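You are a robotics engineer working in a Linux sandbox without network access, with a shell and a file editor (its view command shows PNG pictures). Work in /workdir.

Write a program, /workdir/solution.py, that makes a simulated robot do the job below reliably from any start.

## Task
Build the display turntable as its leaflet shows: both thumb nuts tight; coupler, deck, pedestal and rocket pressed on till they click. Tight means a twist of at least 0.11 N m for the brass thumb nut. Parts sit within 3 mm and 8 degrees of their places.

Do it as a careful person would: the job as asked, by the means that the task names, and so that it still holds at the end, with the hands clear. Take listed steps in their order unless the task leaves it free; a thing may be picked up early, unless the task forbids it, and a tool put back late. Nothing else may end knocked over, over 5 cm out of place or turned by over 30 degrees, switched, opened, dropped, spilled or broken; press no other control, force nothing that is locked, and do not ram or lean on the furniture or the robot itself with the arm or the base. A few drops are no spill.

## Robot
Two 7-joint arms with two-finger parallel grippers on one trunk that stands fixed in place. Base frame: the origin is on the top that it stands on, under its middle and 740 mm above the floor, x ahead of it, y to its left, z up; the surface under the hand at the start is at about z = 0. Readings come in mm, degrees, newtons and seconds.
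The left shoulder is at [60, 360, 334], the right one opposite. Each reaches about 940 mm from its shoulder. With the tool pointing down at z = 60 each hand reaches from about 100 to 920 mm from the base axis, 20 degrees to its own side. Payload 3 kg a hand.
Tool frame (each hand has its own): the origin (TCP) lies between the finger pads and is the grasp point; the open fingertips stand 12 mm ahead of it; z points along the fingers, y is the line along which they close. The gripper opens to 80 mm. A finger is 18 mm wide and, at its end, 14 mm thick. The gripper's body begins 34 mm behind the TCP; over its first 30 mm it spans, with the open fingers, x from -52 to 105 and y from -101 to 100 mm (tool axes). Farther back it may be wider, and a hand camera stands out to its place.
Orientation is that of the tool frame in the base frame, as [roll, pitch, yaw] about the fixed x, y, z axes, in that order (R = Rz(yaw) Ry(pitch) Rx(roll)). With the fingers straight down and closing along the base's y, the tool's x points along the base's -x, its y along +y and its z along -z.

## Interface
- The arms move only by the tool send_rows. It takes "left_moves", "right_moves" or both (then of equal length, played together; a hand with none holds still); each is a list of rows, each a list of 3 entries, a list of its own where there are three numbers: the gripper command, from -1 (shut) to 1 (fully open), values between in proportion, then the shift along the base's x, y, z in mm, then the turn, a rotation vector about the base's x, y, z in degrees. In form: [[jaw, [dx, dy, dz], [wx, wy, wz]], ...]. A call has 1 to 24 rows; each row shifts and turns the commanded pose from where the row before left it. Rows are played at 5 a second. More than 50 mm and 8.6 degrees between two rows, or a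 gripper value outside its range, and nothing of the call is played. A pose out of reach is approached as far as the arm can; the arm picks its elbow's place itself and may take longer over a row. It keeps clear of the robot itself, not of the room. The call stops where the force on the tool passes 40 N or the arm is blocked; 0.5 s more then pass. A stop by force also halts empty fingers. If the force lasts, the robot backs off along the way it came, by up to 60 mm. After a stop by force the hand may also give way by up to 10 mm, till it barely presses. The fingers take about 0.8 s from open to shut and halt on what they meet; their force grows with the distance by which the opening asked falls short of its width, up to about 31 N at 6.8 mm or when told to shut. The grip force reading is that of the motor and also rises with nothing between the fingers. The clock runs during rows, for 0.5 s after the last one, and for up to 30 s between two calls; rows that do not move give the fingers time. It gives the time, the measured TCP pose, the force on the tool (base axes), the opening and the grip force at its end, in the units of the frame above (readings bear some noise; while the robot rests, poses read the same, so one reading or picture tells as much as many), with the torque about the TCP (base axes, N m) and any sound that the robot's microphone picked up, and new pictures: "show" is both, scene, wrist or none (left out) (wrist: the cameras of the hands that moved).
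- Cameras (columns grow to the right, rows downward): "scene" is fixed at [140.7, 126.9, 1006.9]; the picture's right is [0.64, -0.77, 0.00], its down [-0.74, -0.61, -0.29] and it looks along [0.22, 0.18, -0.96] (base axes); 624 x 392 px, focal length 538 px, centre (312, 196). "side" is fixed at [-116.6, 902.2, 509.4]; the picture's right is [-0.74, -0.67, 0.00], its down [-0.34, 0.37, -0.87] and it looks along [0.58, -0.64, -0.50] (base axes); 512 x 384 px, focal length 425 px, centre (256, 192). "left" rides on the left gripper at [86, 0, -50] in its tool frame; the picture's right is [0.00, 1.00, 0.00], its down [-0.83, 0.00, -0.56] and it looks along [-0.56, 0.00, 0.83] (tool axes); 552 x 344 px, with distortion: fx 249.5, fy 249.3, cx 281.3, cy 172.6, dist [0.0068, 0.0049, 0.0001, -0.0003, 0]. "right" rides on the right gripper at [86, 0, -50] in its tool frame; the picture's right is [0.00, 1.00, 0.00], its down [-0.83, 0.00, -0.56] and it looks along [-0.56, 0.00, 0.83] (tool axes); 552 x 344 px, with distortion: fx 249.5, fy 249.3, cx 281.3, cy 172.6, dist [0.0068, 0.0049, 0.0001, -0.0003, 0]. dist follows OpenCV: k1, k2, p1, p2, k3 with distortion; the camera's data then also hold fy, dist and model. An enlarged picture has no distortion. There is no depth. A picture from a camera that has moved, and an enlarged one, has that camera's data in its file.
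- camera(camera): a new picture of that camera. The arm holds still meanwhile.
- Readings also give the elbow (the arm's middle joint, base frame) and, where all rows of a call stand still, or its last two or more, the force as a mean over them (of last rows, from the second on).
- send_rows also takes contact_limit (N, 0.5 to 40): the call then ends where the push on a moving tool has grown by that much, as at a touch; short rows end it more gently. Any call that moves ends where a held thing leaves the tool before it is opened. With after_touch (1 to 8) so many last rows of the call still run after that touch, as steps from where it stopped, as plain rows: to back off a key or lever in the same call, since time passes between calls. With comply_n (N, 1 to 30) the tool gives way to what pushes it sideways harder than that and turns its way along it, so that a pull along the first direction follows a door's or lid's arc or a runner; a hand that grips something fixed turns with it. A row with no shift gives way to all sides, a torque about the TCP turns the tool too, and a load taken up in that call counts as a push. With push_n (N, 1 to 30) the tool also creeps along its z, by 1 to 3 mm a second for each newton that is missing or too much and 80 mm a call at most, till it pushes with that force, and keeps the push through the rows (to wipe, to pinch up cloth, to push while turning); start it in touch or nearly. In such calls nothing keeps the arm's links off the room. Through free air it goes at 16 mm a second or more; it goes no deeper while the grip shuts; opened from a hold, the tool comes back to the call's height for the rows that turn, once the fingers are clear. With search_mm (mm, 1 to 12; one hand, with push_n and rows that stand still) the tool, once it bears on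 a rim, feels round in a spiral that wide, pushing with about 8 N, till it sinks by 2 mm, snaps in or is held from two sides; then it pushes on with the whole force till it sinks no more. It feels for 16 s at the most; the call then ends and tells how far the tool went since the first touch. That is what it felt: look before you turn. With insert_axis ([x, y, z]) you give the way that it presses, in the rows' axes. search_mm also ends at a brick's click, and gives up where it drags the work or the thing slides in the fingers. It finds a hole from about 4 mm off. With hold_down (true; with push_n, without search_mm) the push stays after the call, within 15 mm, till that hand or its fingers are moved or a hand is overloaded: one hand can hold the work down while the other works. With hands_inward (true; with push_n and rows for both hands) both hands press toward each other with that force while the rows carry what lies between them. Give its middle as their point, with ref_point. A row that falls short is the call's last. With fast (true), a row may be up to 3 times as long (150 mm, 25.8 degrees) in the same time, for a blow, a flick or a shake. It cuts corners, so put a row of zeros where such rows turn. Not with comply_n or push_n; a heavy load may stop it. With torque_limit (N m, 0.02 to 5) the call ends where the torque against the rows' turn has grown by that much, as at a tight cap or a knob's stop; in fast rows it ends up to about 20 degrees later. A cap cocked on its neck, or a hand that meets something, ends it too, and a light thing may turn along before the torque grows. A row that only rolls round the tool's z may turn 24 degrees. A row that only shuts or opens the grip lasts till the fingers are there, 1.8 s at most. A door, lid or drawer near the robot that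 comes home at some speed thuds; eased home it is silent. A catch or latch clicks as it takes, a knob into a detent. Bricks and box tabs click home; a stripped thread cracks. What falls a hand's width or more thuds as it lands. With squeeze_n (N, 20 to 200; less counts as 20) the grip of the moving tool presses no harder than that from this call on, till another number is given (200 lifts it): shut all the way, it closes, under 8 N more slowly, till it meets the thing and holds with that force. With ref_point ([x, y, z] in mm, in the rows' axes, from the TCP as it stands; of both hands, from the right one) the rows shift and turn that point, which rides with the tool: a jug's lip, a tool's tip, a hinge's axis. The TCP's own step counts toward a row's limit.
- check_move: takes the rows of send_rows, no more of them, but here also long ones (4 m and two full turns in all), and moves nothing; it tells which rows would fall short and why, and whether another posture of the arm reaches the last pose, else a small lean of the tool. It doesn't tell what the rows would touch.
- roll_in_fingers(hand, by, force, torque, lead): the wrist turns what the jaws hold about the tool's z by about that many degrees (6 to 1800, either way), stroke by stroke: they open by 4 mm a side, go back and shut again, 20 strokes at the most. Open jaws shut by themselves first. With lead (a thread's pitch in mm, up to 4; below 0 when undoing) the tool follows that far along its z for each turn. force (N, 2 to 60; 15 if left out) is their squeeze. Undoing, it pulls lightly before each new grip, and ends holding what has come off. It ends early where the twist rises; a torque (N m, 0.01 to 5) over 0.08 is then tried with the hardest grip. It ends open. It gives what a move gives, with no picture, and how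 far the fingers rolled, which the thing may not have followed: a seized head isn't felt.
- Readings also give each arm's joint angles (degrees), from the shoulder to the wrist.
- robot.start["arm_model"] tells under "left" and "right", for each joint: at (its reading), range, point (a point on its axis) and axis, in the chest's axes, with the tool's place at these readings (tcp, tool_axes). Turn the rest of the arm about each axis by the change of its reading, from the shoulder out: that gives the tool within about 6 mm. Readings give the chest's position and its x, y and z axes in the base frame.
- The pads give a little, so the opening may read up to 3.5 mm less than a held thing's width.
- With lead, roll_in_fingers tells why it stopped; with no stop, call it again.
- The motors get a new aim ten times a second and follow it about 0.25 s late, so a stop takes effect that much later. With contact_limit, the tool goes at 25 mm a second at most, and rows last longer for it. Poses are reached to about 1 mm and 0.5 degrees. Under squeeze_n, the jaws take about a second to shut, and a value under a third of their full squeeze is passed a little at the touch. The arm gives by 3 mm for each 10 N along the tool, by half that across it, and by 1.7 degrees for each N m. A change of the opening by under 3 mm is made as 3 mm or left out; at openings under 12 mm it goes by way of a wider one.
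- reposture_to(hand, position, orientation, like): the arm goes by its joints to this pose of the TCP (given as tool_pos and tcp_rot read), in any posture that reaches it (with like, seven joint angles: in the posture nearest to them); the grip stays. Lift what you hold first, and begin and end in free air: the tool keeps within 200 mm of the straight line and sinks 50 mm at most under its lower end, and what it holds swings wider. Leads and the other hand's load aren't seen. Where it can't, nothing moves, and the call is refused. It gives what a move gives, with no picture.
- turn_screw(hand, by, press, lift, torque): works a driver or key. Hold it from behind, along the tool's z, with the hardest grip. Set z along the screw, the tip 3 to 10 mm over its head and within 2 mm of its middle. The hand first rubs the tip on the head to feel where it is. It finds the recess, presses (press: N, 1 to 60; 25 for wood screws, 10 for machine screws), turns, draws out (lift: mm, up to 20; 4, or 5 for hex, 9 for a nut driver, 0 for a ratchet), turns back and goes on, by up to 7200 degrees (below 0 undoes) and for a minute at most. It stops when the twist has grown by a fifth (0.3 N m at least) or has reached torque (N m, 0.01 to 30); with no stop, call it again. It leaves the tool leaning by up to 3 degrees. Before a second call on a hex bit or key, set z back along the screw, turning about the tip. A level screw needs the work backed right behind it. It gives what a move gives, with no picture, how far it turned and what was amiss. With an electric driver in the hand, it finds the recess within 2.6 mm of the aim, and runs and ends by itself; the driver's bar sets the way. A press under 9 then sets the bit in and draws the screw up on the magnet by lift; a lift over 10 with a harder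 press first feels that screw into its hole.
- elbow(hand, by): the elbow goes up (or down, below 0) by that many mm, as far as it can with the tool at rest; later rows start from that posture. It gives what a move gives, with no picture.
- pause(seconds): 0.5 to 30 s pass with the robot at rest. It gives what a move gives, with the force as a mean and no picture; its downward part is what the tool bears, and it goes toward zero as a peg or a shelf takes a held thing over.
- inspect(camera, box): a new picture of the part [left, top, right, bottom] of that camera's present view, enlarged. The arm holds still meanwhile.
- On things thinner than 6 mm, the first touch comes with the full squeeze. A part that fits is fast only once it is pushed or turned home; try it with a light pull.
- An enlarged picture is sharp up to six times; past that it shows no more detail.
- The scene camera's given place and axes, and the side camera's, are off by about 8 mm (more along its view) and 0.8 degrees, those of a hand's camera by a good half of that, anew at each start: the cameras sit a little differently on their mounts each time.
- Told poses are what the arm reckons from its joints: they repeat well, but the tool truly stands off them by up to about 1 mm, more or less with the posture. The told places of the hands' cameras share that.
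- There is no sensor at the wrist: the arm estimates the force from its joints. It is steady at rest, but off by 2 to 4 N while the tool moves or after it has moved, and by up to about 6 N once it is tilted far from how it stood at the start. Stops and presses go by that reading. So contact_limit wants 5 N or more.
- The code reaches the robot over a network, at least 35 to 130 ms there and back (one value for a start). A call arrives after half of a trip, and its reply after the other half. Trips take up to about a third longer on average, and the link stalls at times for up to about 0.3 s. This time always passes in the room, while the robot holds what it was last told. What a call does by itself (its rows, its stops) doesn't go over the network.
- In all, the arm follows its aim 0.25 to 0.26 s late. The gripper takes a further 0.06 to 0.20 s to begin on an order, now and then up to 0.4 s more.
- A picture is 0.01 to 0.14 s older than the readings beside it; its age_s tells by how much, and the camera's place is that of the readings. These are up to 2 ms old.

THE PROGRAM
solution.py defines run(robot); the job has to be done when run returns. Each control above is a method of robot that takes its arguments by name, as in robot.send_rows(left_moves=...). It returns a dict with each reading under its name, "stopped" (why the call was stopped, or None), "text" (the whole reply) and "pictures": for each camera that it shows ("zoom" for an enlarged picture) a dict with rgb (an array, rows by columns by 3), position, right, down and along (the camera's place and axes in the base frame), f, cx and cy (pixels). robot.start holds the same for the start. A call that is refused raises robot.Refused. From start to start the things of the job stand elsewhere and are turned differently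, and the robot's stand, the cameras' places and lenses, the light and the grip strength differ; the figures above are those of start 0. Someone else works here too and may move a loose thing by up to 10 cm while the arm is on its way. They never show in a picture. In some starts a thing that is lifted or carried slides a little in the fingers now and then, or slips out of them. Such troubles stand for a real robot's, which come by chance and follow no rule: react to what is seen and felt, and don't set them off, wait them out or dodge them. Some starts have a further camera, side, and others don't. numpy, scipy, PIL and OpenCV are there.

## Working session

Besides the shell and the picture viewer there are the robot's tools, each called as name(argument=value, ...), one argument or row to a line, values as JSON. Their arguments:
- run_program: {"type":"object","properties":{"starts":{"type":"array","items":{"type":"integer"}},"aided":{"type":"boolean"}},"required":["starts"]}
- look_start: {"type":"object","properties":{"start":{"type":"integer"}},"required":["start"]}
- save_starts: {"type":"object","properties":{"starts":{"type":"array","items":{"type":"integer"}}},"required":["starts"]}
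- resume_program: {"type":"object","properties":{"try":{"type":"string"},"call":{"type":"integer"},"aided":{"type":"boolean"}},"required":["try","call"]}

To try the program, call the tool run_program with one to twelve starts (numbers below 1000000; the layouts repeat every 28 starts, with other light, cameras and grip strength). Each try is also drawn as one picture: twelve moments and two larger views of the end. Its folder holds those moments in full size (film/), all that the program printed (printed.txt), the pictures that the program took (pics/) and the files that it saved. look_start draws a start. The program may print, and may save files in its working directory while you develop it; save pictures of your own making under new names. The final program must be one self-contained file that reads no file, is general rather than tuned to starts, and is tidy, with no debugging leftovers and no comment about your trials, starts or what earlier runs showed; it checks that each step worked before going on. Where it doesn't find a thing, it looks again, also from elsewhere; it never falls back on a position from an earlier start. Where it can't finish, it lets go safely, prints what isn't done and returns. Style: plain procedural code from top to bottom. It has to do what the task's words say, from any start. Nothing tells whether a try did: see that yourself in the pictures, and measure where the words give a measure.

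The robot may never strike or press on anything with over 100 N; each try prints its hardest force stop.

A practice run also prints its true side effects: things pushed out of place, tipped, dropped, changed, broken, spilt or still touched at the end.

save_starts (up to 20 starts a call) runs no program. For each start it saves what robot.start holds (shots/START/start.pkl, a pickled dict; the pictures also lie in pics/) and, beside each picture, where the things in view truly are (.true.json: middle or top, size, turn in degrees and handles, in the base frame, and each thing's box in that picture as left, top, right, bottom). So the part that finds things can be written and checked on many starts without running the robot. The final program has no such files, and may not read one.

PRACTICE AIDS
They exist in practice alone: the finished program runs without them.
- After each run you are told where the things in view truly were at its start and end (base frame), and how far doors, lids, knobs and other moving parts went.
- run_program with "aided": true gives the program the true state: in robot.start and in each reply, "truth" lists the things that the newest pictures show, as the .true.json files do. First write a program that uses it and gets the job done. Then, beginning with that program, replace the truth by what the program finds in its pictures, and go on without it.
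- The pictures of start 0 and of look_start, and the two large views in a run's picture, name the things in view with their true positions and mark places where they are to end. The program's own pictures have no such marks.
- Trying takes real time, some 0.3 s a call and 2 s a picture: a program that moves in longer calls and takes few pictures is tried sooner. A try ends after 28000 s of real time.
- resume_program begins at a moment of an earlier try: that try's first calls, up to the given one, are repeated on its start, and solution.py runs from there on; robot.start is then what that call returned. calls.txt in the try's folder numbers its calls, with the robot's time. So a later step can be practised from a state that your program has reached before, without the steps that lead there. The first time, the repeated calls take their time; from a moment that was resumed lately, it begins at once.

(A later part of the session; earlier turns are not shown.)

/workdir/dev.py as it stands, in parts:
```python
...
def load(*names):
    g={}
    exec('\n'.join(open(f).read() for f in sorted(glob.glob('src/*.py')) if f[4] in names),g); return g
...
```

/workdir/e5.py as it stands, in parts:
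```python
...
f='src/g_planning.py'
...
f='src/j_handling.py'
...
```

View /workdir/runs/052_start369/film.png

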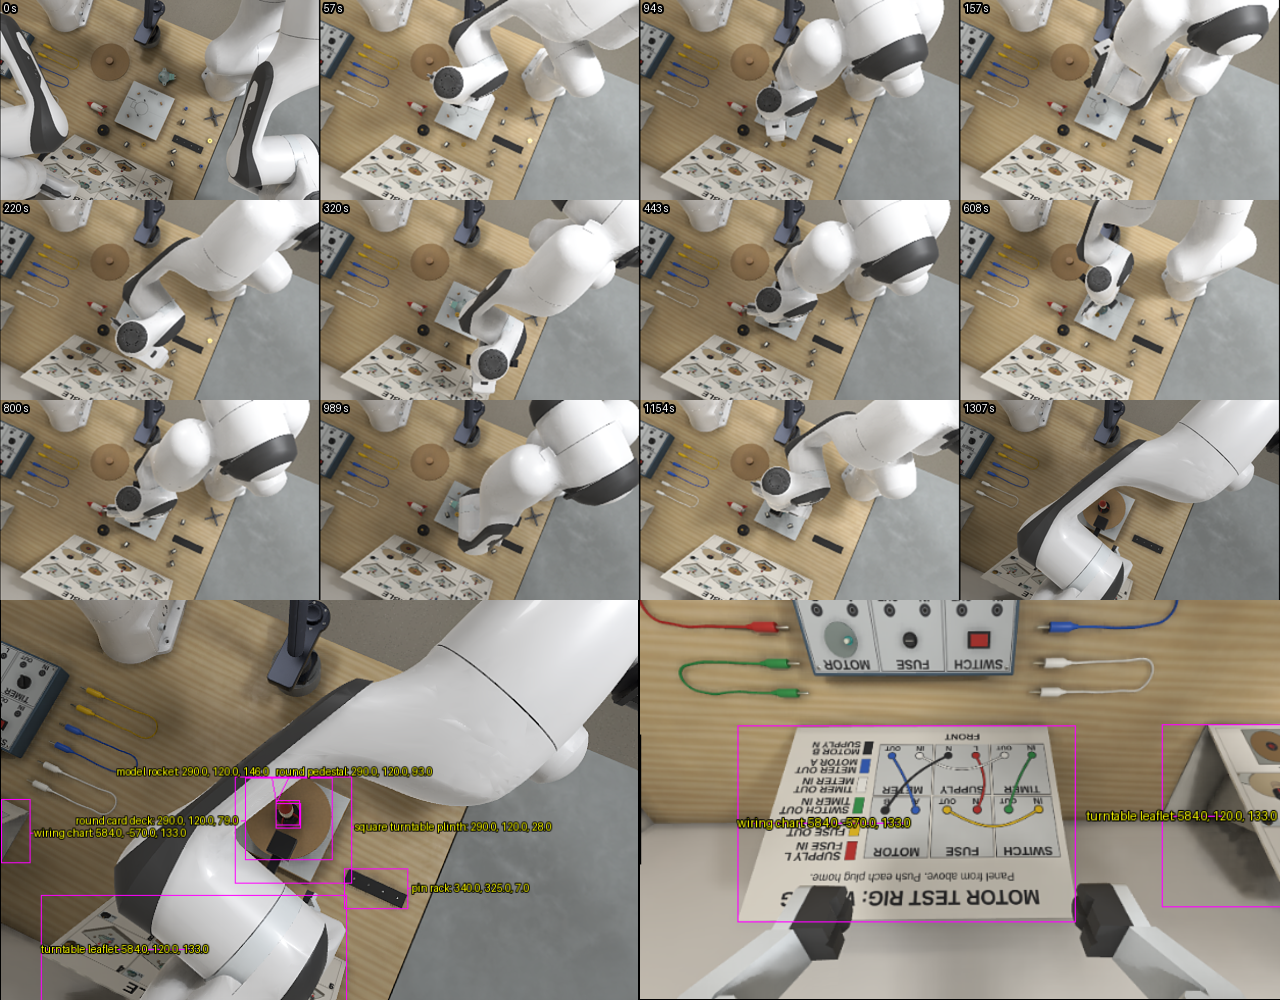

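run_program(
  starts=[379,380,381,382,383,384,385,387,388,389,390,391],
)

```text
start 379: the program ran to its end; ended at 2267 s after 1404 calls; force stops 0; side effects: none; picture: runs/053_start379/film.png
truly, at the start (base frame, mm): square turntable plinth middle [232.0, 112.0, 28.0], turned 5.0 degrees; teal gear motor middle [260.0, 265.0, 18.0], turned -93.0 degrees; nylon spacer middle [444.0, 145.0, 10.0], turned -66.0 degrees; nylon spacer middle [358.0, 23.0, 10.0], turned -157.0 degrees; roller post middle [458.0, 372.0, 21.0], turned 40.0 degrees; roller post middle [374.0, 128.0, 21.0], turned -74.0 degrees; roller post middle [398.0, 228.0, 21.0], turned -55.0 degrees; roller post middle [439.0, 41.0, 21.0], turned 8.0 degrees; brass thumb nut middle [159.0, 265.0, 7.0], turned 116.0 degrees; brass thumb nut middle [404.0, 304.0, 7.0], turned -115.0 degrees; cross coupler middle [193.0, 364.0, 13.0], turned -9.0 degrees; round card deck middle [248.0, -108.0, 10.0], turned -76.0 degrees; round pedestal middle [539.0, -141.0, 21.0], turned -77.0 degrees; model rocket middle [415.0, -141.0, 15.0], turned 55.0 degrees; turntable leaflet middle [578.0, 126.0, 133.0], turned -90.0 degrees; pin rack middle [340.0, 325.0, 7.0], turned -90.0 degrees
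truly, at the end (base frame, mm): square turntable plinth middle [233.0, 80.0, 28.0], turned -1.0 degrees; teal gear motor middle [258.0, 79.0, 46.0], turned -1.0 degrees; nylon spacer middle [246.0, 48.0, 37.0], turned -98.0 degrees; nylon spacer middle [247.0, 111.0, 37.0], turned 38.0 degrees; roller post middle [280.0, 30.0, 48.0], turned 44.0 degrees; roller post middle [283.0, 127.0, 48.0], turned -46.0 degrees; roller post middle [185.0, 33.0, 48.0], turned 134.0 degrees; roller post middle [186.0, 129.0, 48.0], turned -137.0 degrees; brass thumb nut middle [247.0, 48.0, 55.0], turned 67.0 degrees; brass thumb nut middle [248.0, 111.0, 55.0], turned 9.0 degrees; cross coupler middle [233.0, 80.0, 68.0], turned 89.0 degrees; round card deck middle [233.0, 80.0, 79.0], turned -107.0 degrees; round pedestal middle [233.0, 80.0, 93.0], turned -133.0 degrees; model rocket middle [233.0, 80.0, 146.0], turned 0.0 degrees; turntable leaflet middle [578.0, 126.0, 133.0], turned -90.0 degrees; wiring chart middle [584.0, -570.0, 133.0], turned -90.0 degrees
Trouble: the nut has slipped out of the fingers.
Trouble: the nut has slipped out of the fingers.
Trouble: the pedestal has slipped out of the fingers.
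The turntable is built.

start 380: the program ran to its end; ended at 1432 s after 930 calls; force stops 0; side effects: none; picture: runs/053_start380/film.png
truly, at the start (base frame, mm): square turntable plinth middle [340.0, 170.0, 28.0], turned -90.0 degrees; teal gear motor middle [233.0, 350.0, 18.0], turned 116.0 degrees; nylon spacer middle [321.0, 297.0, 10.0], turned 36.0 degrees; nylon spacer middle [545.0, 436.0, 10.0], turned -68.0 degrees; roller post middle [480.0, 446.0, 21.0], turned -174.0 degrees; roller post middle [434.0, 314.0, 21.0], turned 67.0 degrees; roller post middle [434.0, 390.0, 21.0], turned -86.0 degrees; roller post middle [471.0, 132.0, 21.0], turned 53.0 degrees; brass thumb nut middle [476.0, 342.0, 7.0], turned -31.0 degrees; brass thumb nut middle [484.0, 410.0, 7.0], turned 145.0 degrees; cross coupler middle [174.0, 472.0, 13.0], turned -71.0 degrees; round card deck middle [284.0, -60.0, 10.0], turned -99.0 degrees; round pedestal middle [482.0, 204.0, 21.0], turned -53.0 degrees; model rocket middle [538.0, -131.0, 15.0], turned 77.0 degrees; turntable leaflet middle [631.0, 176.0, 133.0], turned -91.0 degrees; pin rack middle [390.0, 375.0, 7.0], turned -90.0 degrees
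truly, at the end (base frame, mm): square turntable plinth middle [340.0, 170.0, 28.0], turned -91.0 degrees; teal gear motor middle [339.0, 144.0, 46.0], turned -91.0 degrees; nylon spacer middle [372.0, 155.0, 37.0], turned 171.0 degrees; nylon spacer middle [308.0, 156.0, 37.0], turned -84.0 degrees; roller post middle [291.0, 122.0, 48.0], turned 134.0 degrees; roller post middle [389.0, 216.0, 48.0], turned 134.0 degrees; roller post middle [387.0, 120.0, 48.0], turned -136.0 degrees; roller post middle [293.0, 218.0, 48.0], turned -137.0 degrees; brass thumb nut middle [371.0, 155.0, 55.0], turned -88.0 degrees; brass thumb nut middle [308.0, 156.0, 55.0], turned 154.0 degrees; cross coupler middle [340.0, 169.0, 68.0], turned 89.0 degrees; round card deck middle [340.0, 169.0, 79.0], turned -70.0 degrees; round pedestal middle [340.0, 169.0, 93.0], turned -69.0 degrees; model rocket middle [340.0, 169.0, 146.0], turned 0.0 degrees; turntable leaflet middle [631.0, 176.0, 133.0], turned -91.0 degrees; motor test rig middle [350.0, -520.0, 30.0], turned -90.0 degrees
The turntable is built.

start 381: the program ran to its end; ended at 1735 s after 1061 calls; force stops 0; side effects: none; picture: runs/053_start381/film.png
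truly, at the start (base frame, mm): square turntable plinth middle [312.0, 452.0, 28.0], turned -89.0 degrees; teal gear motor middle [286.0, 632.0, 18.0], turned -106.0 degrees; nylon spacer middle [572.0, 731.0, 10.0], turned -17.0 degrees; nylon spacer middle [501.0, 456.0, 10.0], turned -138.0 degrees; roller post middle [400.0, 576.0, 21.0], turned 59.0 degrees; roller post middle [490.0, 498.0, 21.0], turned -154.0 degrees; roller post middle [458.0, 725.0, 21.0], turned 6.0 degrees; roller post middle [464.0, 555.0, 21.0], turned -8.0 degrees; brass thumb nut middle [465.0, 428.0, 7.0], turned -38.0 degrees; brass thumb nut middle [136.0, 687.0, 7.0], turned -48.0 degrees; cross coupler middle [246.0, 744.0, 13.0], turned -170.0 degrees; round card deck middle [302.0, 257.0, 10.0], turned -96.0 degrees; round pedestal middle [437.0, 288.0, 21.0], turned -77.0 degrees; model rocket middle [493.0, 195.0, 15.0], turned -99.0 degrees; white patch lead middle [461.0, 78.0, 3.0]; white banana plug middle [482.0, -18.0, 6.0], turned 0.0 degrees
truly, at the end (base frame, mm): square turntable plinth middle [315.0, 454.0, 28.0], turned -93.0 degrees; teal gear motor middle [313.0, 429.0, 46.0], turned -94.0 degrees; nylon spacer middle [283.0, 442.0, 37.0], turned -156.0 degrees; nylon spacer middle [345.0, 438.0, 37.0], turned 69.0 degrees; roller post middle [264.0, 409.0, 48.0], turned -48.0 degrees; roller post middle [366.0, 499.0, 48.0], turned 132.0 degrees; roller post middle [270.0, 505.0, 48.0], turned -138.0 degrees; roller post middle [360.0, 403.0, 48.0], turned 42.0 degrees; brass thumb nut middle [346.0, 438.0, 55.0], turned 12.0 degrees; brass thumb nut middle [283.0, 442.0, 55.0], turned 14.0 degrees; cross coupler middle [315.0, 454.0, 68.0], turned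 -94.0 degrees; round card deck middle [315.0, 454.0, 79.0], turned -114.0 degrees; round pedestal middle [315.0, 454.0, 93.0], turned -7.0 degrees; model rocket middle [315.0, 454.0, 146.0], turned -3.0 degrees; blue patch lead middle [373.0, 78.0, 3.0]; white patch lead middle [461.0, 78.0, 3.0]
The turntable is built.

start 382: the program ran to its end; ended at 1397 s after 958 calls; force stops 0; side effects: none; picture: runs/053_start382/film.png
truly, at the start (base frame, mm): square turntable plinth middle [290.0, 120.0, 28.0], turned -90.0 degrees; teal gear motor middle [198.0, 274.0, 18.0], turned 86.0 degrees; nylon spacer middle [453.0, 103.0, 10.0], turned 111.0 degrees; nylon spacer middle [508.0, 382.0, 10.0], turned 21.0 degrees; roller post middle [297.0, 380.0, 21.0], turned -65.0 degrees; roller post middle [450.0, 191.0, 21.0], turned -77.0 degrees; roller post middle [157.0, 196.0, 21.0], turned -61.0 degrees; roller post middle [390.0, 254.0, 21.0], turned -45.0 degrees; brass thumb nut middle [414.0, 90.0, 7.0], turned -18.0 degrees; brass thumb nut middle [158.0, 128.0, 7.0], turned 132.0 degrees; cross coupler middle [216.0, 395.0, 13.0], turned -137.0 degrees; round card deck middle [187.0, -104.0, 10.0], turned -81.0 degrees; round pedestal middle [147.0, 49.0, 21.0], turned 11.0 degrees; model rocket middle [424.0, -115.0, 15.0], turned 107.0 degrees; turntable leaflet middle [584.0, 120.0, 133.0], turned -90.0 degrees; pin rack middle [340.0, 325.0, 7.0], turned -90.0 degrees
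truly, at the end (base frame, mm): square turntable plinth middle [289.0, 117.0, 28.0], turned -97.0 degrees; teal gear motor middle [286.0, 92.0, 46.0], turned -97.0 degrees; nylon spacer middle [319.0, 100.0, 37.0], turned 104.0 degrees; nylon spacer middle [256.0, 108.0, 37.0], turned 15.0 degrees; roller post middle [331.0, 64.0, 48.0], turned -142.0 degrees; roller post middle [246.0, 171.0, 48.0], turned -141.0 degrees; roller post middle [342.0, 159.0, 48.0], turned -52.0 degrees; cross coupler middle [289.0, 117.0, 68.0], turned -97.0 degrees; round card deck middle [289.0, 117.0, 79.0], turned -31.0 degrees; round pedestal middle [289.0, 117.0, 93.0], turned 34.0 degrees; model rocket middle [289.0, 117.0, 146.0], turned -6.0 degrees; turntable leaflet middle [584.0, 120.0, 133.0], turned -90.0 degrees; wiring chart middle [584.0, -570.0, 133.0], turned -90.0 degrees; pin rack middle [340.0, 325.0, 7.0], turned -90.0 degrees; motor test rig middle [300.0, -570.0, 30.0], turned -90.0 degrees; white banana plug middle [390.0, -368.0, 6.0], turned 0.0 degrees
Trouble: the motor has slipped out of the fingers.
Trouble: the fingers have not closed on the coupler as they should.
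The turntable is built.

start 383: the program ran to its end; ended at 1503 s after 936 calls; force stops 0; side effects: none; picture: runs/053_start383/film.png
truly, at the start (base frame, mm): square turntable plinth middle [340.0, 370.0, 28.0], turned -90.0 degrees; teal gear motor middle [184.0, 484.0, 18.0], turned -102.0 degrees; nylon spacer middle [475.0, 322.0, 10.0], turned 98.0 degrees; nylon spacer middle [429.0, 623.0, 10.0], turned -153.0 degrees; roller post middle [249.0, 570.0, 21.0], turned 35.0 degrees; roller post middle [433.0, 566.0, 21.0], turned 31.0 degrees; roller post middle [489.0, 378.0, 21.0], turned -19.0 degrees; roller post middle [484.0, 479.0, 21.0], turned -143.0 degrees; brass thumb nut middle [192.0, 298.0, 7.0], turned 1.0 degrees; brass thumb nut middle [455.0, 263.0, 7.0], turned 1.0 degrees; cross coupler middle [154.0, 631.0, 13.0], turned 65.0 degrees; round card deck middle [272.0, 175.0, 10.0], turned -86.0 degrees; round pedestal middle [431.0, 188.0, 21.0], turned 62.0 degrees; model rocket middle [537.0, 68.0, 15.0], turned 64.0 degrees; white patch lead middle [461.0, -22.0, 3.0]; white banana plug middle [482.0, -118.0, 6.0], turned 0.0 degrees
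truly, at the end (base frame, mm): square turntable plinth middle [340.0, 370.0, 28.0], turned -92.0 degrees; teal gear motor middle [339.0, 344.0, 46.0], turned -92.0 degrees; nylon spacer middle [371.0, 354.0, 37.0], turned 141.0 degrees; nylon spacer middle [308.0, 357.0, 37.0], turned -29.0 degrees; roller post middle [290.0, 323.0, 48.0], turned -47.0 degrees; roller post middle [390.0, 416.0, 48.0], turned -48.0 degrees; roller post middle [386.0, 320.0, 48.0], turned 43.0 degrees; roller post middle [293.0, 420.0, 48.0], turned -138.0 degrees; brass thumb nut middle [308.0, 357.0, 55.0], turned -132.0 degrees; brass thumb nut middle [371.0, 355.0, 55.0], turned 45.0 degrees; cross coupler middle [340.0, 369.0, 68.0], turned -92.0 degrees; round card deck middle [340.0, 369.0, 79.0], turned -133.0 degrees; round pedestal middle [340.0, 369.0, 93.0], turned 120.0 degrees; model rocket middle [340.0, 369.0, 146.0], turned -1.0 degrees; turntable leaflet middle [634.0, 370.0, 133.0], turned -90.0 degrees; blue patch lead middle [373.0, -22.0, 3.0]
Trouble: there is no clear way for the arm.
The turntable is built.

start 384: the program ran to its end; ended at 1765 s after 1161 calls; force stops 0; side effects: none; picture: runs/053_start384/film.png
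truly, at the start (base frame, mm): square turntable plinth middle [320.0, 164.0, 28.0], turned -94.0 degrees; teal gear motor middle [297.0, 346.0, 18.0], turned -90.0 degrees; nylon spacer middle [489.0, 348.0, 10.0], turned 45.0 degrees; nylon spacer middle [465.0, 397.0, 10.0], turned -137.0 degrees; roller post middle [561.0, 428.0, 21.0], turned -45.0 degrees; roller post middle [437.0, 357.0, 21.0], turned -120.0 degrees; roller post middle [483.0, 441.0, 21.0], turned 41.0 degrees; roller post middle [491.0, 118.0, 21.0], turned 119.0 degrees; brass thumb nut middle [383.0, 295.0, 9.0], turned -175.0 degrees; brass thumb nut middle [451.0, 315.0, 7.0], turned 4.0 degrees; cross coupler middle [193.0, 361.0, 13.0], turned 119.0 degrees; round card deck middle [196.0, -49.0, 10.0], turned 0.0 degrees; round pedestal middle [461.0, 225.0, 21.0], turned -172.0 degrees; model rocket middle [406.0, -69.0, 15.0], turned 81.0 degrees; turntable leaflet middle [634.0, 170.0, 133.0], turned -90.0 degrees; pin rack middle [390.0, 375.0, 7.0], turned -90.0 degrees
truly, at the end (base frame, mm): square turntable plinth middle [322.0, 164.0, 28.0], turned -100.0 degrees; teal gear motor middle [318.0, 139.0, 46.0], turned -100.0 degrees; nylon spacer middle [288.0, 156.0, 37.0], turned 31.0 degrees; nylon spacer middle [351.0, 145.0, 37.0], turned -178.0 degrees; roller post middle [267.0, 125.0, 48.0], turned 125.0 degrees; roller post middle [361.0, 108.0, 48.0], turned -145.0 degrees; roller post middle [283.0, 219.0, 48.0], turned -145.0 degrees; roller post middle [378.0, 203.0, 48.0], turned 125.0 degrees; brass thumb nut middle [351.0, 145.0, 55.0], turned -1.0 degrees; brass thumb nut middle [289.0, 156.0, 55.0], turned -53.0 degrees; cross coupler middle [322.0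, 164.0, 68.0], turned 170.0 degrees; round card deck middle [322.0, 164.0, 79.0], turned 76.0 degrees; round pedestal middle [322.0, 164.0, 93.0], turned -167.0 degrees; model rocket middle [322.0, 164.0, 146.0], turned -10.0 degrees; turntable leaflet middle [634.0, 170.0, 133.0], turned -90.0 degrees; motor test rig middle [350.0, -520.0, 30.0], turned -90.0 degrees
Trouble: the post has slipped out of the fingers.
Trouble: the fingers have not closed on the coupler as they should.
The turntable is built.

start 385: the program ran to its end; ended at 1488 s after 966 calls; force stops 1, the hardest at 40 N; side effects: none; picture: runs/053_start385/film.png
truly, at the start (base frame, mm): square turntable plinth middle [340.0, 170.0, 28.0], turned -90.0 degrees; teal gear motor middle [309.0, 319.0, 18.0], turned -89.0 degrees; nylon spacer middle [389.0, 46.0, 10.0], turned -134.0 degrees; nylon spacer middle [313.0, 379.0, 10.0], turned 169.0 degrees; roller post middle [481.0, 352.0, 21.0], turned 70.0 degrees; roller post middle [471.0, 308.0, 21.0], turned 106.0 degrees; roller post middle [375.0, 290.0, 21.0], turned 164.0 degrees; roller post middle [444.0, 441.0, 21.0], turned -137.0 degrees; brass thumb nut middle [233.0, 336.0, 7.0], turned -17.0 degrees; brass thumb nut middle [469.0, 192.0, 7.0], turned -34.0 degrees; cross coupler middle [180.0, 424.0, 13.0], turned -113.0 degrees; round card deck middle [238.0, -31.0, 10.0], turned 95.0 degrees; round pedestal middle [478.0, 70.0, 21.0], turned -64.0 degrees; model rocket middle [426.0, -22.0, 15.0], turned -52.0 degrees; turntable leaflet middle [634.0, 170.0, 133.0], turned -90.0 degrees; pin rack middle [390.0, 375.0, 7.0], turned -90.0 degrees
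truly, at the end (base frame, mm): square turntable plinth middle [340.0, 171.0, 28.0], turned -94.0 degrees; teal gear motor middle [339.0, 145.0, 46.0], turned -94.0 degrees; nylon spacer middle [308.0, 159.0, 37.0], turned -60.0 degrees; roller post middle [385.0, 119.0, 48.0], turned 41.0 degrees; roller post middle [296.0, 222.0, 48.0], turned -139.0 degrees; roller post middle [392.0, 215.0, 48.0], turned 131.0 degrees; roller post middle [289.0, 127.0, 48.0], turned 131.0 degrees; brass thumb nut middle [308.0, 159.0, 55.0], turned 2.0 degrees; brass thumb nut middle [371.0, 155.0, 55.0], turned -77.0 degrees; cross coupler middle [341.0, 171.0, 68.0], turned -95.0 degrees; round card deck middle [341.0, 171.0, 79.0], turned 136.0 degrees; round pedestal middle [341.0, 171.0, 93.0], turned -83.0 degrees; model rocket middle [341.0, 171.0, 146.0], turned -6.0 degrees; turntable leaflet middle [634.0, 170.0, 133.0], turned -90.0 degrees; motor test rig middle [350.0, -520.0, 30.0], turned -90.0 degrees; wiring chart middle [634.0, -520.0, 133.0], turned -90.0 degrees
The turntable is built.

start 387: the program ran to its end; ended at 1592 s after 1083 calls; force stops 0; side effects: none; picture: runs/053_start387/film.png
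truly, at the start (base frame, mm): square turntable plinth middle [340.0, 170.0, 28.0], turned -90.0 degrees; teal gear motor middle [282.0, 317.0, 18.0], turned -97.0 degrees; nylon spacer middle [438.0, 313.0, 10.0], turned 0.0 degrees; nylon spacer middle [478.0, 343.0, 10.0], turned 4.0 degrees; roller post middle [472.0, 262.0, 21.0], turned -44.0 degrees; roller post middle [214.0, 388.0, 21.0], turned -110.0 degrees; roller post middle [498.0, 201.0, 21.0], turned 86.0 degrees; roller post middle [466.0, -54.0, 21.0], turned 112.0 degrees; brass thumb nut middle [486.0, 376.0, 7.0], turned 98.0 degrees; brass thumb nut middle [182.0, 236.0, 7.0], turned -150.0 degrees; cross coupler middle [309.0, 428.0, 13.0], turned 161.0 degrees; round card deck middle [283.0, -62.0, 10.0], turned -101.0 degrees; round pedestal middle [456.0, -127.0, 21.0], turned -91.0 degrees; model rocket middle [477.0, 106.0, 15.0], turned 47.0 degrees; turntable leaflet middle [634.0, 170.0, 133.0], turned -90.0 degrees; pin rack middle [390.0, 375.0, 7.0], turned -90.0 degrees
truly, at the end (base frame, mm): square turntable plinth middle [338.0, 170.0, 28.0], turned -92.0 degrees; teal gear motor middle [337.0, 145.0, 46.0], turned -92.0 degrees; nylon spacer middle [369.0, 155.0, 37.0], turned -14.0 degrees; nylon spacer middle [305.0, 157.0, 37.0], turned 16.0 degrees; roller post middle [288.0, 124.0, 48.0], turned -47.0 degrees; roller post middle [387.0, 217.0, 48.0], turned -47.0 degrees; roller post middle [291.0, 220.0, 48.0], turned 43.0 degrees; roller post middle [384.0, 120.0, 48.0], turned 43.0 degrees; brass thumb nut middle [306.0, 157.0, 55.0], turned 136.0 degrees; brass thumb nut middle [369.0, 155.0, 55.0], turned -159.0 degrees; cross coupler middle [338.0, 170.0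, 68.0], turned -2.0 degrees; round card deck middle [338.0, 170.0, 79.0], turned -54.0 degrees; round pedestal middle [338.0, 170.0, 93.0], turned -78.0 degrees; model rocket middle [338.0, 170.0, 146.0], turned -89.0 degrees; turntable leaflet middle [634.0, 170.0, 133.0], turned -90.0 degrees; motor test rig middle [350.0, -520.0, 30.0], turned -90.0 degrees
Trouble: the nut has slipped out of the fingers.
Trouble: the nut has slipped out of the fingers.
The turntable is built.

start 388: the program ran to its end; ended at 1576 s after 1052 calls; force stops 0; side effects: none; picture: runs/053_start388/film.png
truly, at the start (base frame, mm): square turntable plinth middle [340.0, 170.0, 28.0], turned -90.0 degrees; teal gear motor middle [251.0, 347.0, 18.0], turned -112.0 degrees; nylon spacer middle [495.0, 144.0, 10.0], turned 132.0 degrees; nylon spacer middle [513.0, 375.0, 10.0], turned -24.0 degrees; roller post middle [468.0, 253.0, 21.0], turned 103.0 degrees; roller post middle [487.0, 188.0, 21.0], turned 37.0 degrees; roller post middle [510.0, 241.0, 21.0], turned -100.0 degrees; roller post middle [418.0, 51.0, 21.0], turned 23.0 degrees; brass thumb nut middle [460.0, 317.0, 7.0], turned 101.0 degrees; brass thumb nut middle [161.0, 229.0, 7.0], turned 61.0 degrees; cross coupler middle [285.0, 464.0, 13.0], turned 54.0 degrees; round card deck middle [245.0, -43.0, 10.0], turned 88.0 degrees; round pedestal middle [379.0, -51.0, 21.0], turned -24.0 degrees; model rocket middle [522.0, -142.0, 15.0], turned 100.0 degrees; turntable leaflet middle [634.0, 170.0, 133.0], turned -90.0 degrees; pin rack middle [390.0, 375.0, 7.0], turned -90.0 degrees
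truly, at the end (base frame, mm): square turntable plinth middle [339.0, 169.0, 28.0], turned -93.0 degrees; teal gear motor middle [338.0, 143.0, 46.0], turned -93.0 degrees; nylon spacer middle [370.0, 153.0, 37.0], turned 125.0 degrees; nylon spacer middle [307.0, 157.0, 37.0], turned -26.0 degrees; roller post middle [385.0, 119.0, 48.0], turned 42.0 degrees; roller post middle [294.0, 220.0, 48.0], turned -138.0 degrees; roller post middle [390.0, 214.0, 48.0], turned -48.0 degrees; roller post middle [289.0, 124.0, 48.0], turned 132.0 degrees; brass thumb nut middle [370.0, 153.0, 55.0], turned 61.0 degrees; brass thumb nut middle [307.0, 157.0, 55.0], turned 146.0 degrees; cross coupler middle [340.0, 169.0, 68.0], turned -93.0 degrees; round card deck middle [340.0, 169.0, 79.0], turned 114.0 degrees; round pedestal middle [340.0, 169.0, 93.0], turned 3.0 degrees; model rocket middle [340.0, 169.0, 146.0], turned -5.0 degrees; turntable leaflet middle [634.0, 170.0, 133.0], turned -90.0 degrees; motor test rig middle [350.0, -520.0, 30.0], turned -90.0 degrees
Trouble: the fingers have not closed on the motor as they should.
Trouble: the fingers have not closed on the nut as they should.
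The turntable is built.

start 389: the program ran to its end; ended at 1521 s after 972 calls; force stops 0; side effects: none; picture: runs/053_start389/film.png
truly, at the start (base frame, mm): square turntable plinth middle [344.0, 468.0, 28.0], turned -91.0 degrees; teal gear motor middle [319.0, 616.0, 18.0], turned -92.0 degrees; nylon spacer middle [491.0, 647.0, 10.0], turned 144.0 degrees; nylon spacer middle [207.0, 603.0, 10.0], turned 58.0 degrees; roller post middle [125.0, 620.0, 21.0], turned 33.0 degrees; roller post middle [487.0, 580.0, 21.0], turned 163.0 degrees; roller post middle [467.0, 463.0, 21.0], turned 15.0 degrees; roller post middle [477.0, 733.0, 21.0], turned 37.0 degrees; brass thumb nut middle [438.0, 623.0, 7.0], turned 126.0 degrees; brass thumb nut middle [485.0, 356.0, 7.0], turned -53.0 degrees; cross coupler middle [156.0, 715.0, 13.0], turned 92.0 degrees; round card deck middle [307.0, 240.0, 10.0], turned -93.0 degrees; round pedestal middle [547.0, 162.0, 21.0], turned -66.0 degrees; model rocket middle [457.0, 207.0, 44.0], turned -77.0 degrees; white banana plug middle [482.0, -18.0, 6.0], turned 0.0 degrees; turntable leaflet middle [634.0, 470.0, 133.0], turned -90.0 degrees
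truly, at the end (base frame, mm): square turntable plinth middle [344.0, 467.0, 28.0], turned -93.0 degrees; teal gear motor middle [344.0, 442.0, 46.0], turned -93.0 degrees; nylon spacer middle [376.0, 453.0, 37.0], turned 141.0 degrees; nylon spacer middle [313.0, 456.0, 37.0], turned -171.0 degrees; roller post middle [295.0, 422.0, 48.0], turned -48.0 degrees; roller post middle [395.0, 513.0, 48.0], turned 132.0 degrees; roller post middle [390.0, 417.0, 48.0], turned 43.0 degrees; roller post middle [299.0, 518.0, 48.0], turned -138.0 degrees; brass thumb nut middle [375.0, 452.0, 55.0], turned 71.0 degrees; brass thumb nut middle [312.0, 455.0, 55.0], turned 156.0 degrees; cross coupler middle [345.0, 467.0, 68.0], turned 87.0 degrees; round card deck middle [345.0, 467.0, 79.0], turned -156.0 degrees; round pedestal middle [345.0, 467.0, 93.0], turned 22.0 degrees; model rocket middle [345.0, 467.0, 146.0], turned -93.0 degrees; blue patch lead middle [373.0, 78.0, 3.0]; white patch lead middle [461.0, 78.0, 3.0]
The turntable is built.

start 390: the program ran to its end; ended at 1504 s after 983 calls; force stops 0; side effects: none; picture: runs/053_start390/film.png
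truly, at the start (base frame, mm): square turntable plinth middle [290.0, 120.0, 28.0], turned -90.0 degrees; teal gear motor middle [204.0, 287.0, 18.0], turned -74.0 degrees; nylon spacer middle [426.0, 386.0, 10.0], turned 93.0 degrees; nylon spacer middle [385.0, 270.0, 10.0], turned -149.0 degrees; roller post middle [378.0, 379.0, 21.0], turned -93.0 degrees; roller post middle [422.0, 168.0, 21.0], turned -78.0 degrees; roller post middle [445.0, 37.0, 21.0], turned -68.0 degrees; roller post middle [411.0, 74.0, 21.0], turned -83.0 degrees; brass thumb nut middle [364.0, 1.0, 7.0], turned -84.0 degrees; brass thumb nut middle [426.0, 332.0, 7.0], turned -22.0 degrees; cross coupler middle [229.0, 405.0, 13.0], turned -153.0 degrees; round card deck middle [211.0, -76.0, 10.0], turned 93.0 degrees; round pedestal middle [391.0, -66.0, 21.0], turned 81.0 degrees; model rocket middle [419.0, -149.0, 15.0], turned -7.0 degrees; turntable leaflet middle [584.0, 120.0, 133.0], turned -90.0 degrees; pin rack middle [340.0, 325.0, 7.0], turned -90.0 degrees
truly, at the end (base frame, mm): square turntable plinth middle [289.0, 119.0, 28.0], turned -91.0 degrees; teal gear motor middle [288.0, 93.0, 46.0], turned -91.0 degrees; nylon spacer middle [257.0, 106.0, 37.0], turned 62.0 degrees; nylon spacer middle [320.0, 105.0, 37.0], turned 179.0 degrees; roller post middle [240.0, 72.0, 48.0], turned 134.0 degrees; roller post middle [242.0, 168.0, 48.0], turned -137.0 degrees; roller post middle [336.0, 70.0, 48.0], turned -137.0 degrees; roller post middle [338.0, 166.0, 48.0], turned -47.0 degrees; brass thumb nut middle [320.0, 105.0, 55.0], turned -60.0 degrees; cross coupler middle [289.0, 119.0, 68.0], turned 179.0 degrees; round card deck middle [289.0, 119.0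, 79.0], turned 149.0 degrees; round pedestal middle [289.0, 119.0, 93.0], turned 80.0 degrees; model rocket middle [289.0, 119.0, 146.0], turned 0.0 degrees; turntable leaflet middle [584.0, 120.0, 133.0], turned -90.0 degrees; wiring chart middle [584.0, -570.0, 133.0], turned -90.0 degrees; pin rack middle [340.0, 325.0, 7.0], turned -90.0 degrees
The turntable is built.

start 391: the program ran to its end; ended at 1539 s after 1036 calls; force stops 0; side effects: none; picture: runs/053_start391/film.png
truly, at the start (base frame, mm): square turntable plinth middle [290.0, 120.0, 28.0], turned -90.0 degrees; teal gear motor middle [193.0, 274.0, 18.0], turned -102.0 degrees; nylon spacer middle [418.0, 20.0, 10.0], turned 82.0 degrees; nylon spacer middle [292.0, 239.0, 10.0], turned 47.0 degrees; roller post middle [420.0, 354.0, 21.0], turned -14.0 degrees; roller post middle [386.0, 254.0, 21.0], turned 131.0 degrees; roller post middle [288.0, 285.0, 21.0], turned 73.0 degrees; roller post middle [411.0, 86.0, 21.0], turned 170.0 degrees; brass thumb nut middle [436.0, 215.0, 7.0], turned -41.0 degrees; brass thumb nut middle [273.0, 331.0, 7.0], turned -161.0 degrees; cross coupler middle [223.0, 417.0, 13.0], turned 62.0 degrees; round card deck middle [273.0, -104.0, 10.0], turned -72.0 degrees; round pedestal middle [440.0, -39.0, 21.0], turned 48.0 degrees; model rocket middle [434.0, 148.0, 15.0], turned 21.0 degrees; turntable leaflet middle [584.0, 120.0, 133.0], turned -90.0 degrees; pin rack middle [340.0, 325.0, 7.0], turned -90.0 degrees
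truly, at the end (base frame, mm): square turntable plinth middle [289.0, 120.0, 28.0], turned -93.0 degrees; teal gear motor middle [289.0, 94.0, 46.0], turned -93.0 degrees; nylon spacer middle [320.0, 104.0, 37.0], turned 79.0 degrees; nylon spacer middle [258.0, 107.0, 37.0], turned -93.0 degrees; roller post middle [239.0, 74.0, 48.0], turned -48.0 degrees; roller post middle [244.0, 170.0, 48.0], turned -138.0 degrees; roller post middle [340.0, 166.0, 48.0], turned 132.0 degrees; roller post middle [335.0, 69.0, 48.0], turned 43.0 degrees; brass thumb nut middle [320.0, 105.0, 55.0], turned -89.0 degrees; brass thumb nut middle [257.0, 107.0, 55.0], turned -56.0 degrees; cross coupler middle [290.0, 120.0, 68.0], turned 87.0 degrees; round card deck middle [290.0, 120.0, 79.0], turned -60.0 degrees; round pedestal middle [290.0, 120.0, 93.0], turned 16.0 degrees; model rocket middle [290.0, 120.0, 146.0], turned -2.0 degrees; turntable leaflet middle [584.0, 120.0, 133.0], turned -90.0 degrees; wiring chart middle [584.0, -570.0, 133.0], turned -90.0 degrees
Trouble: the motor has slipped out of the fingers.
The turntable is built.
```

```bash
cd /workdir; md5sum solution.py runs/053_start391/solution.py; cat runs/05[23]_*/printed.txt | sort | uniq -c; grep -l slipped runs/05[23]_*/printed.txt | wc -l; python - <<'E'
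import glob,json,cv2,numpy as np
# the last wide pictures that the hand's camera took of the plinth with the posts on and the deck not yet
for run in ('053_start382','053_start390','053_start385','052_start369','052_start370'):
    fs=sorted(glob.glob(f'runs/{run}/pics/*.png')+glob.glob(f'runs/{run}/pics/*.jpg')); print(run,len(fs),[f.split('/')[-1] for f in fs[-3:]])
E
```

```text
c26f3ecad2c8c2c25cbf0e22f196855a  solution.py
c26f3ecad2c8c2c25cbf0e22f196855a  runs/053_start391/solution.py
     24 The turntable is built.
      1 Trouble: something is in the way of the fingers at the rocket.
      2 Trouble: the fingers have not closed on the coupler as they should.
      1 Trouble: the fingers have not closed on the motor as they should.
      2 Trouble: the fingers have not closed on the nut as they should.
      2 Trouble: the motor has slipped out of the fingers.
      1 Trouble: the motor is not home on its seat.
      6 Trouble: the nut has slipped out of the fingers.
      1 Trouble: the pedestal has slipped out of the fingers.
      2 Trouble: the post has slipped out of the fingers.
      1 Trouble: the spacer has slipped out of the fingers.
      1 Trouble: there is no clear way for the arm.
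7
053_start382 241 ['982_zoom.png', '996_zoom.png', '997_zoom.png']
053_start390 243 ['981_zoom.png', '990_zoom.png', '994_zoom.png']
053_start385 241 ['985_zoom.png', '992_zoom.png', '993_zoom.png']
052_start369 225 ['950_zoom.png', '961_zoom.png', '962_zoom.png']
052_start370 240 ['993_zoom.png', '994_zoom.png', '999_zoom.png']
```

```bash
cd /workdir; python - <<'E'
import glob,json,cv2,numpy as np,os
tiles=[]
for run in ('053_start382','053_start390'):
    fs=sorted(glob.glob(f'runs/{run}/pics/*_zoom.png'),key=lambda f:int(os.path.basename(f).split('_')[0]))
    pick=[]
    for f in fs[-75:]:
        try: j=json.load(open(f[:-4]+'.json'))
        except Exception: j={}
        if j.get('f',0)<300 and j.get('f',0)>0: pick.append(f)
    if not pick: pick=fs[-75:]
    pick=[pick[int(k)] for k in np.linspace(0,len(pick)-1,10)]
    for f in pick:
        im=cv2.resize(cv2.imread(f),(345,215)); cv2.putText(im,run[-3:]+' '+os.path.basename(f)[:-9],(4,14),0,0.5,(0,0,255),1); tiles.append(im)
cv2.imwrite('v/m.png',np.vstack([np.hstack(tiles[k:k+4]) for k in range(0,20,4)]))
E
```

```text
(no output)
```

View /workdir/v/m.png

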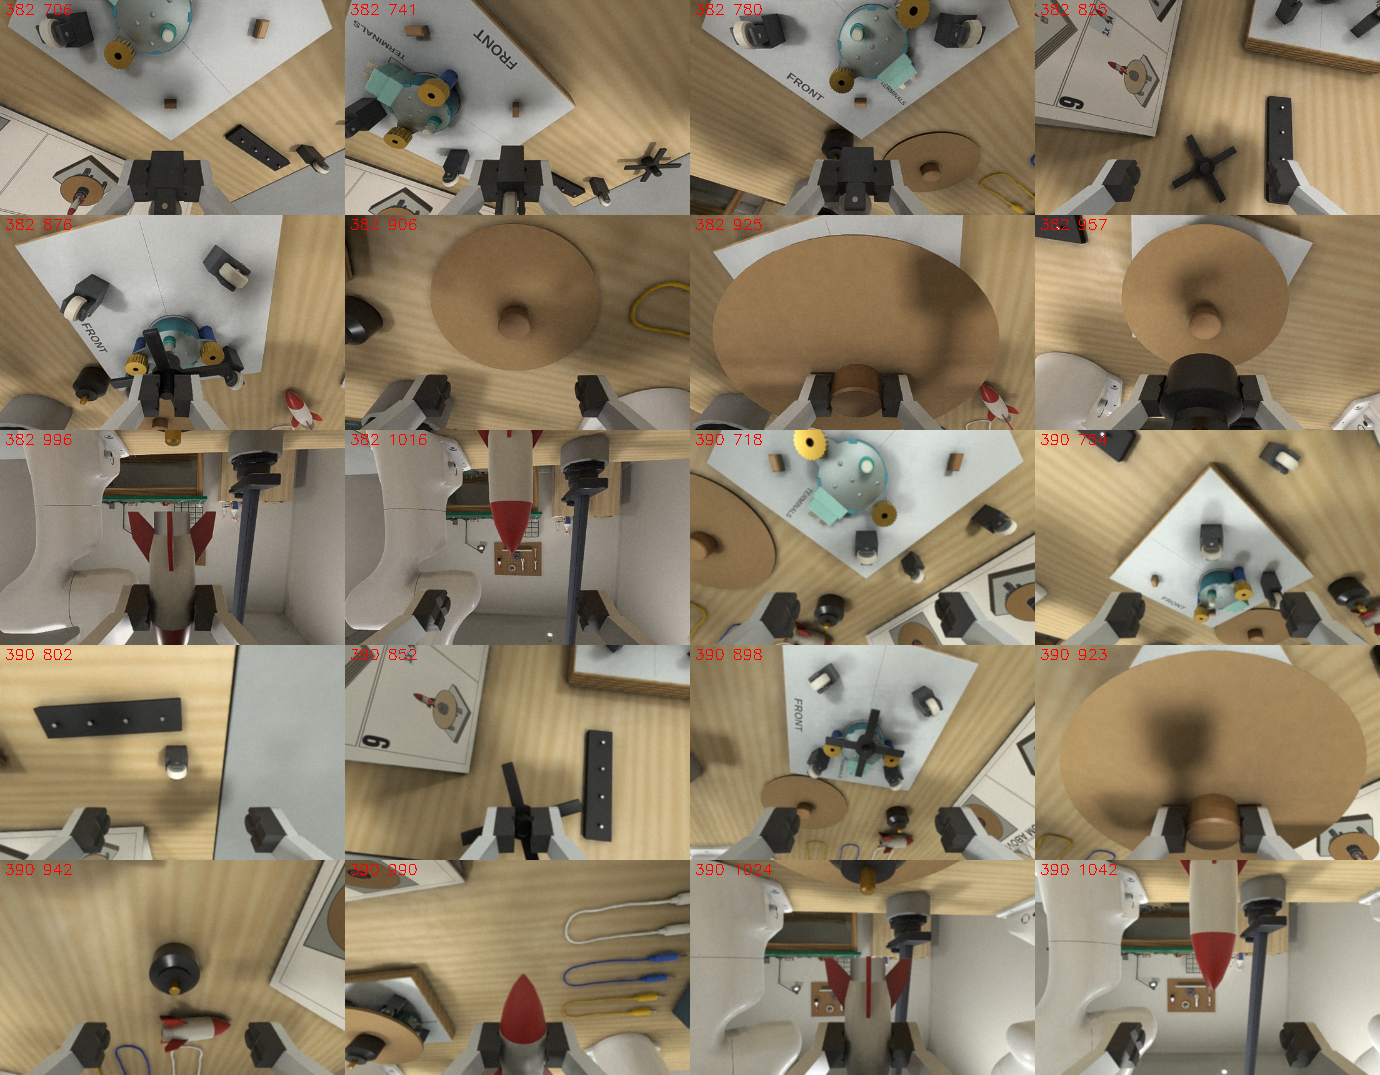

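```bash
cd /workdir; python - <<'E'
import glob,json,cv2,numpy as np,os
fs=sorted(glob.glob('runs/053_start382/pics/*_zoom.png'),key=lambda f:int(os.path.basename(f).split('_')[0]))
n=lambda f:int(os.path.basename(f).split('_')[0])
pick=[f for f in fs if 788<n(f)<812][:3]+[f for f in fs if 885<n(f)<904][:3]
t=[]
for f in pick:
    im=cv2.resize(cv2.imread(f),(440,274)); cv2.putText(im,str(n(f)),(4,14),0,0.5,(0,0,255),1); t.append(im)
t+=[np.zeros_like(t[0])]*(6-len(t))
cv2.imwrite('v/m.png',np.vstack([np.hstack(t[:3]),np.hstack(t[3:])]))
E
```

```text
(no output)
```

View /workdir/v/m.png

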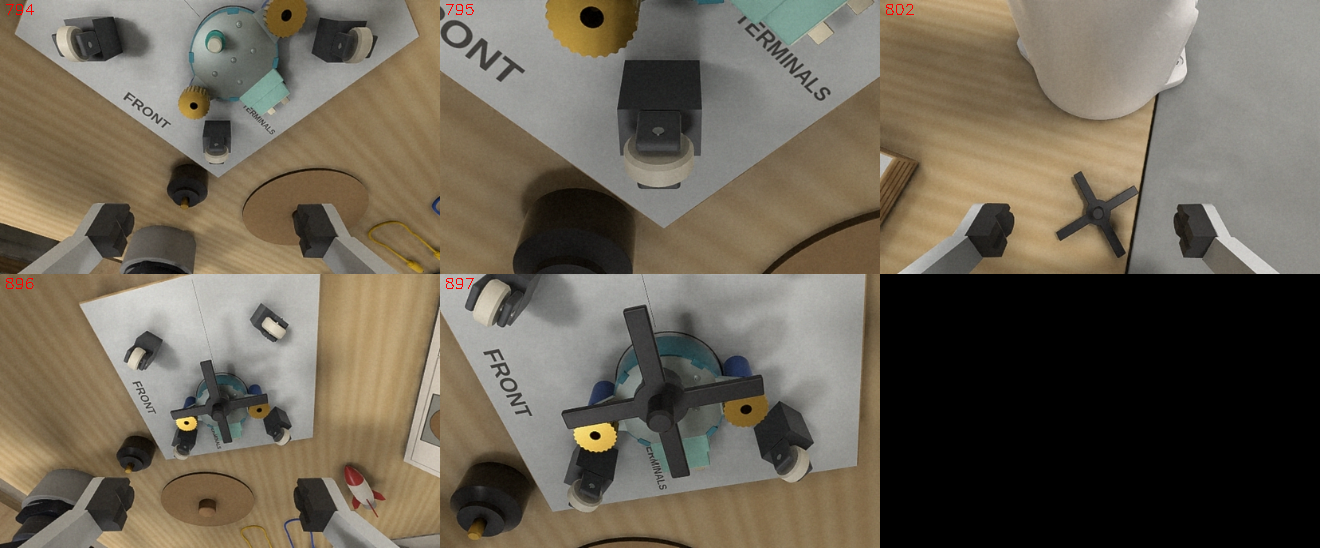

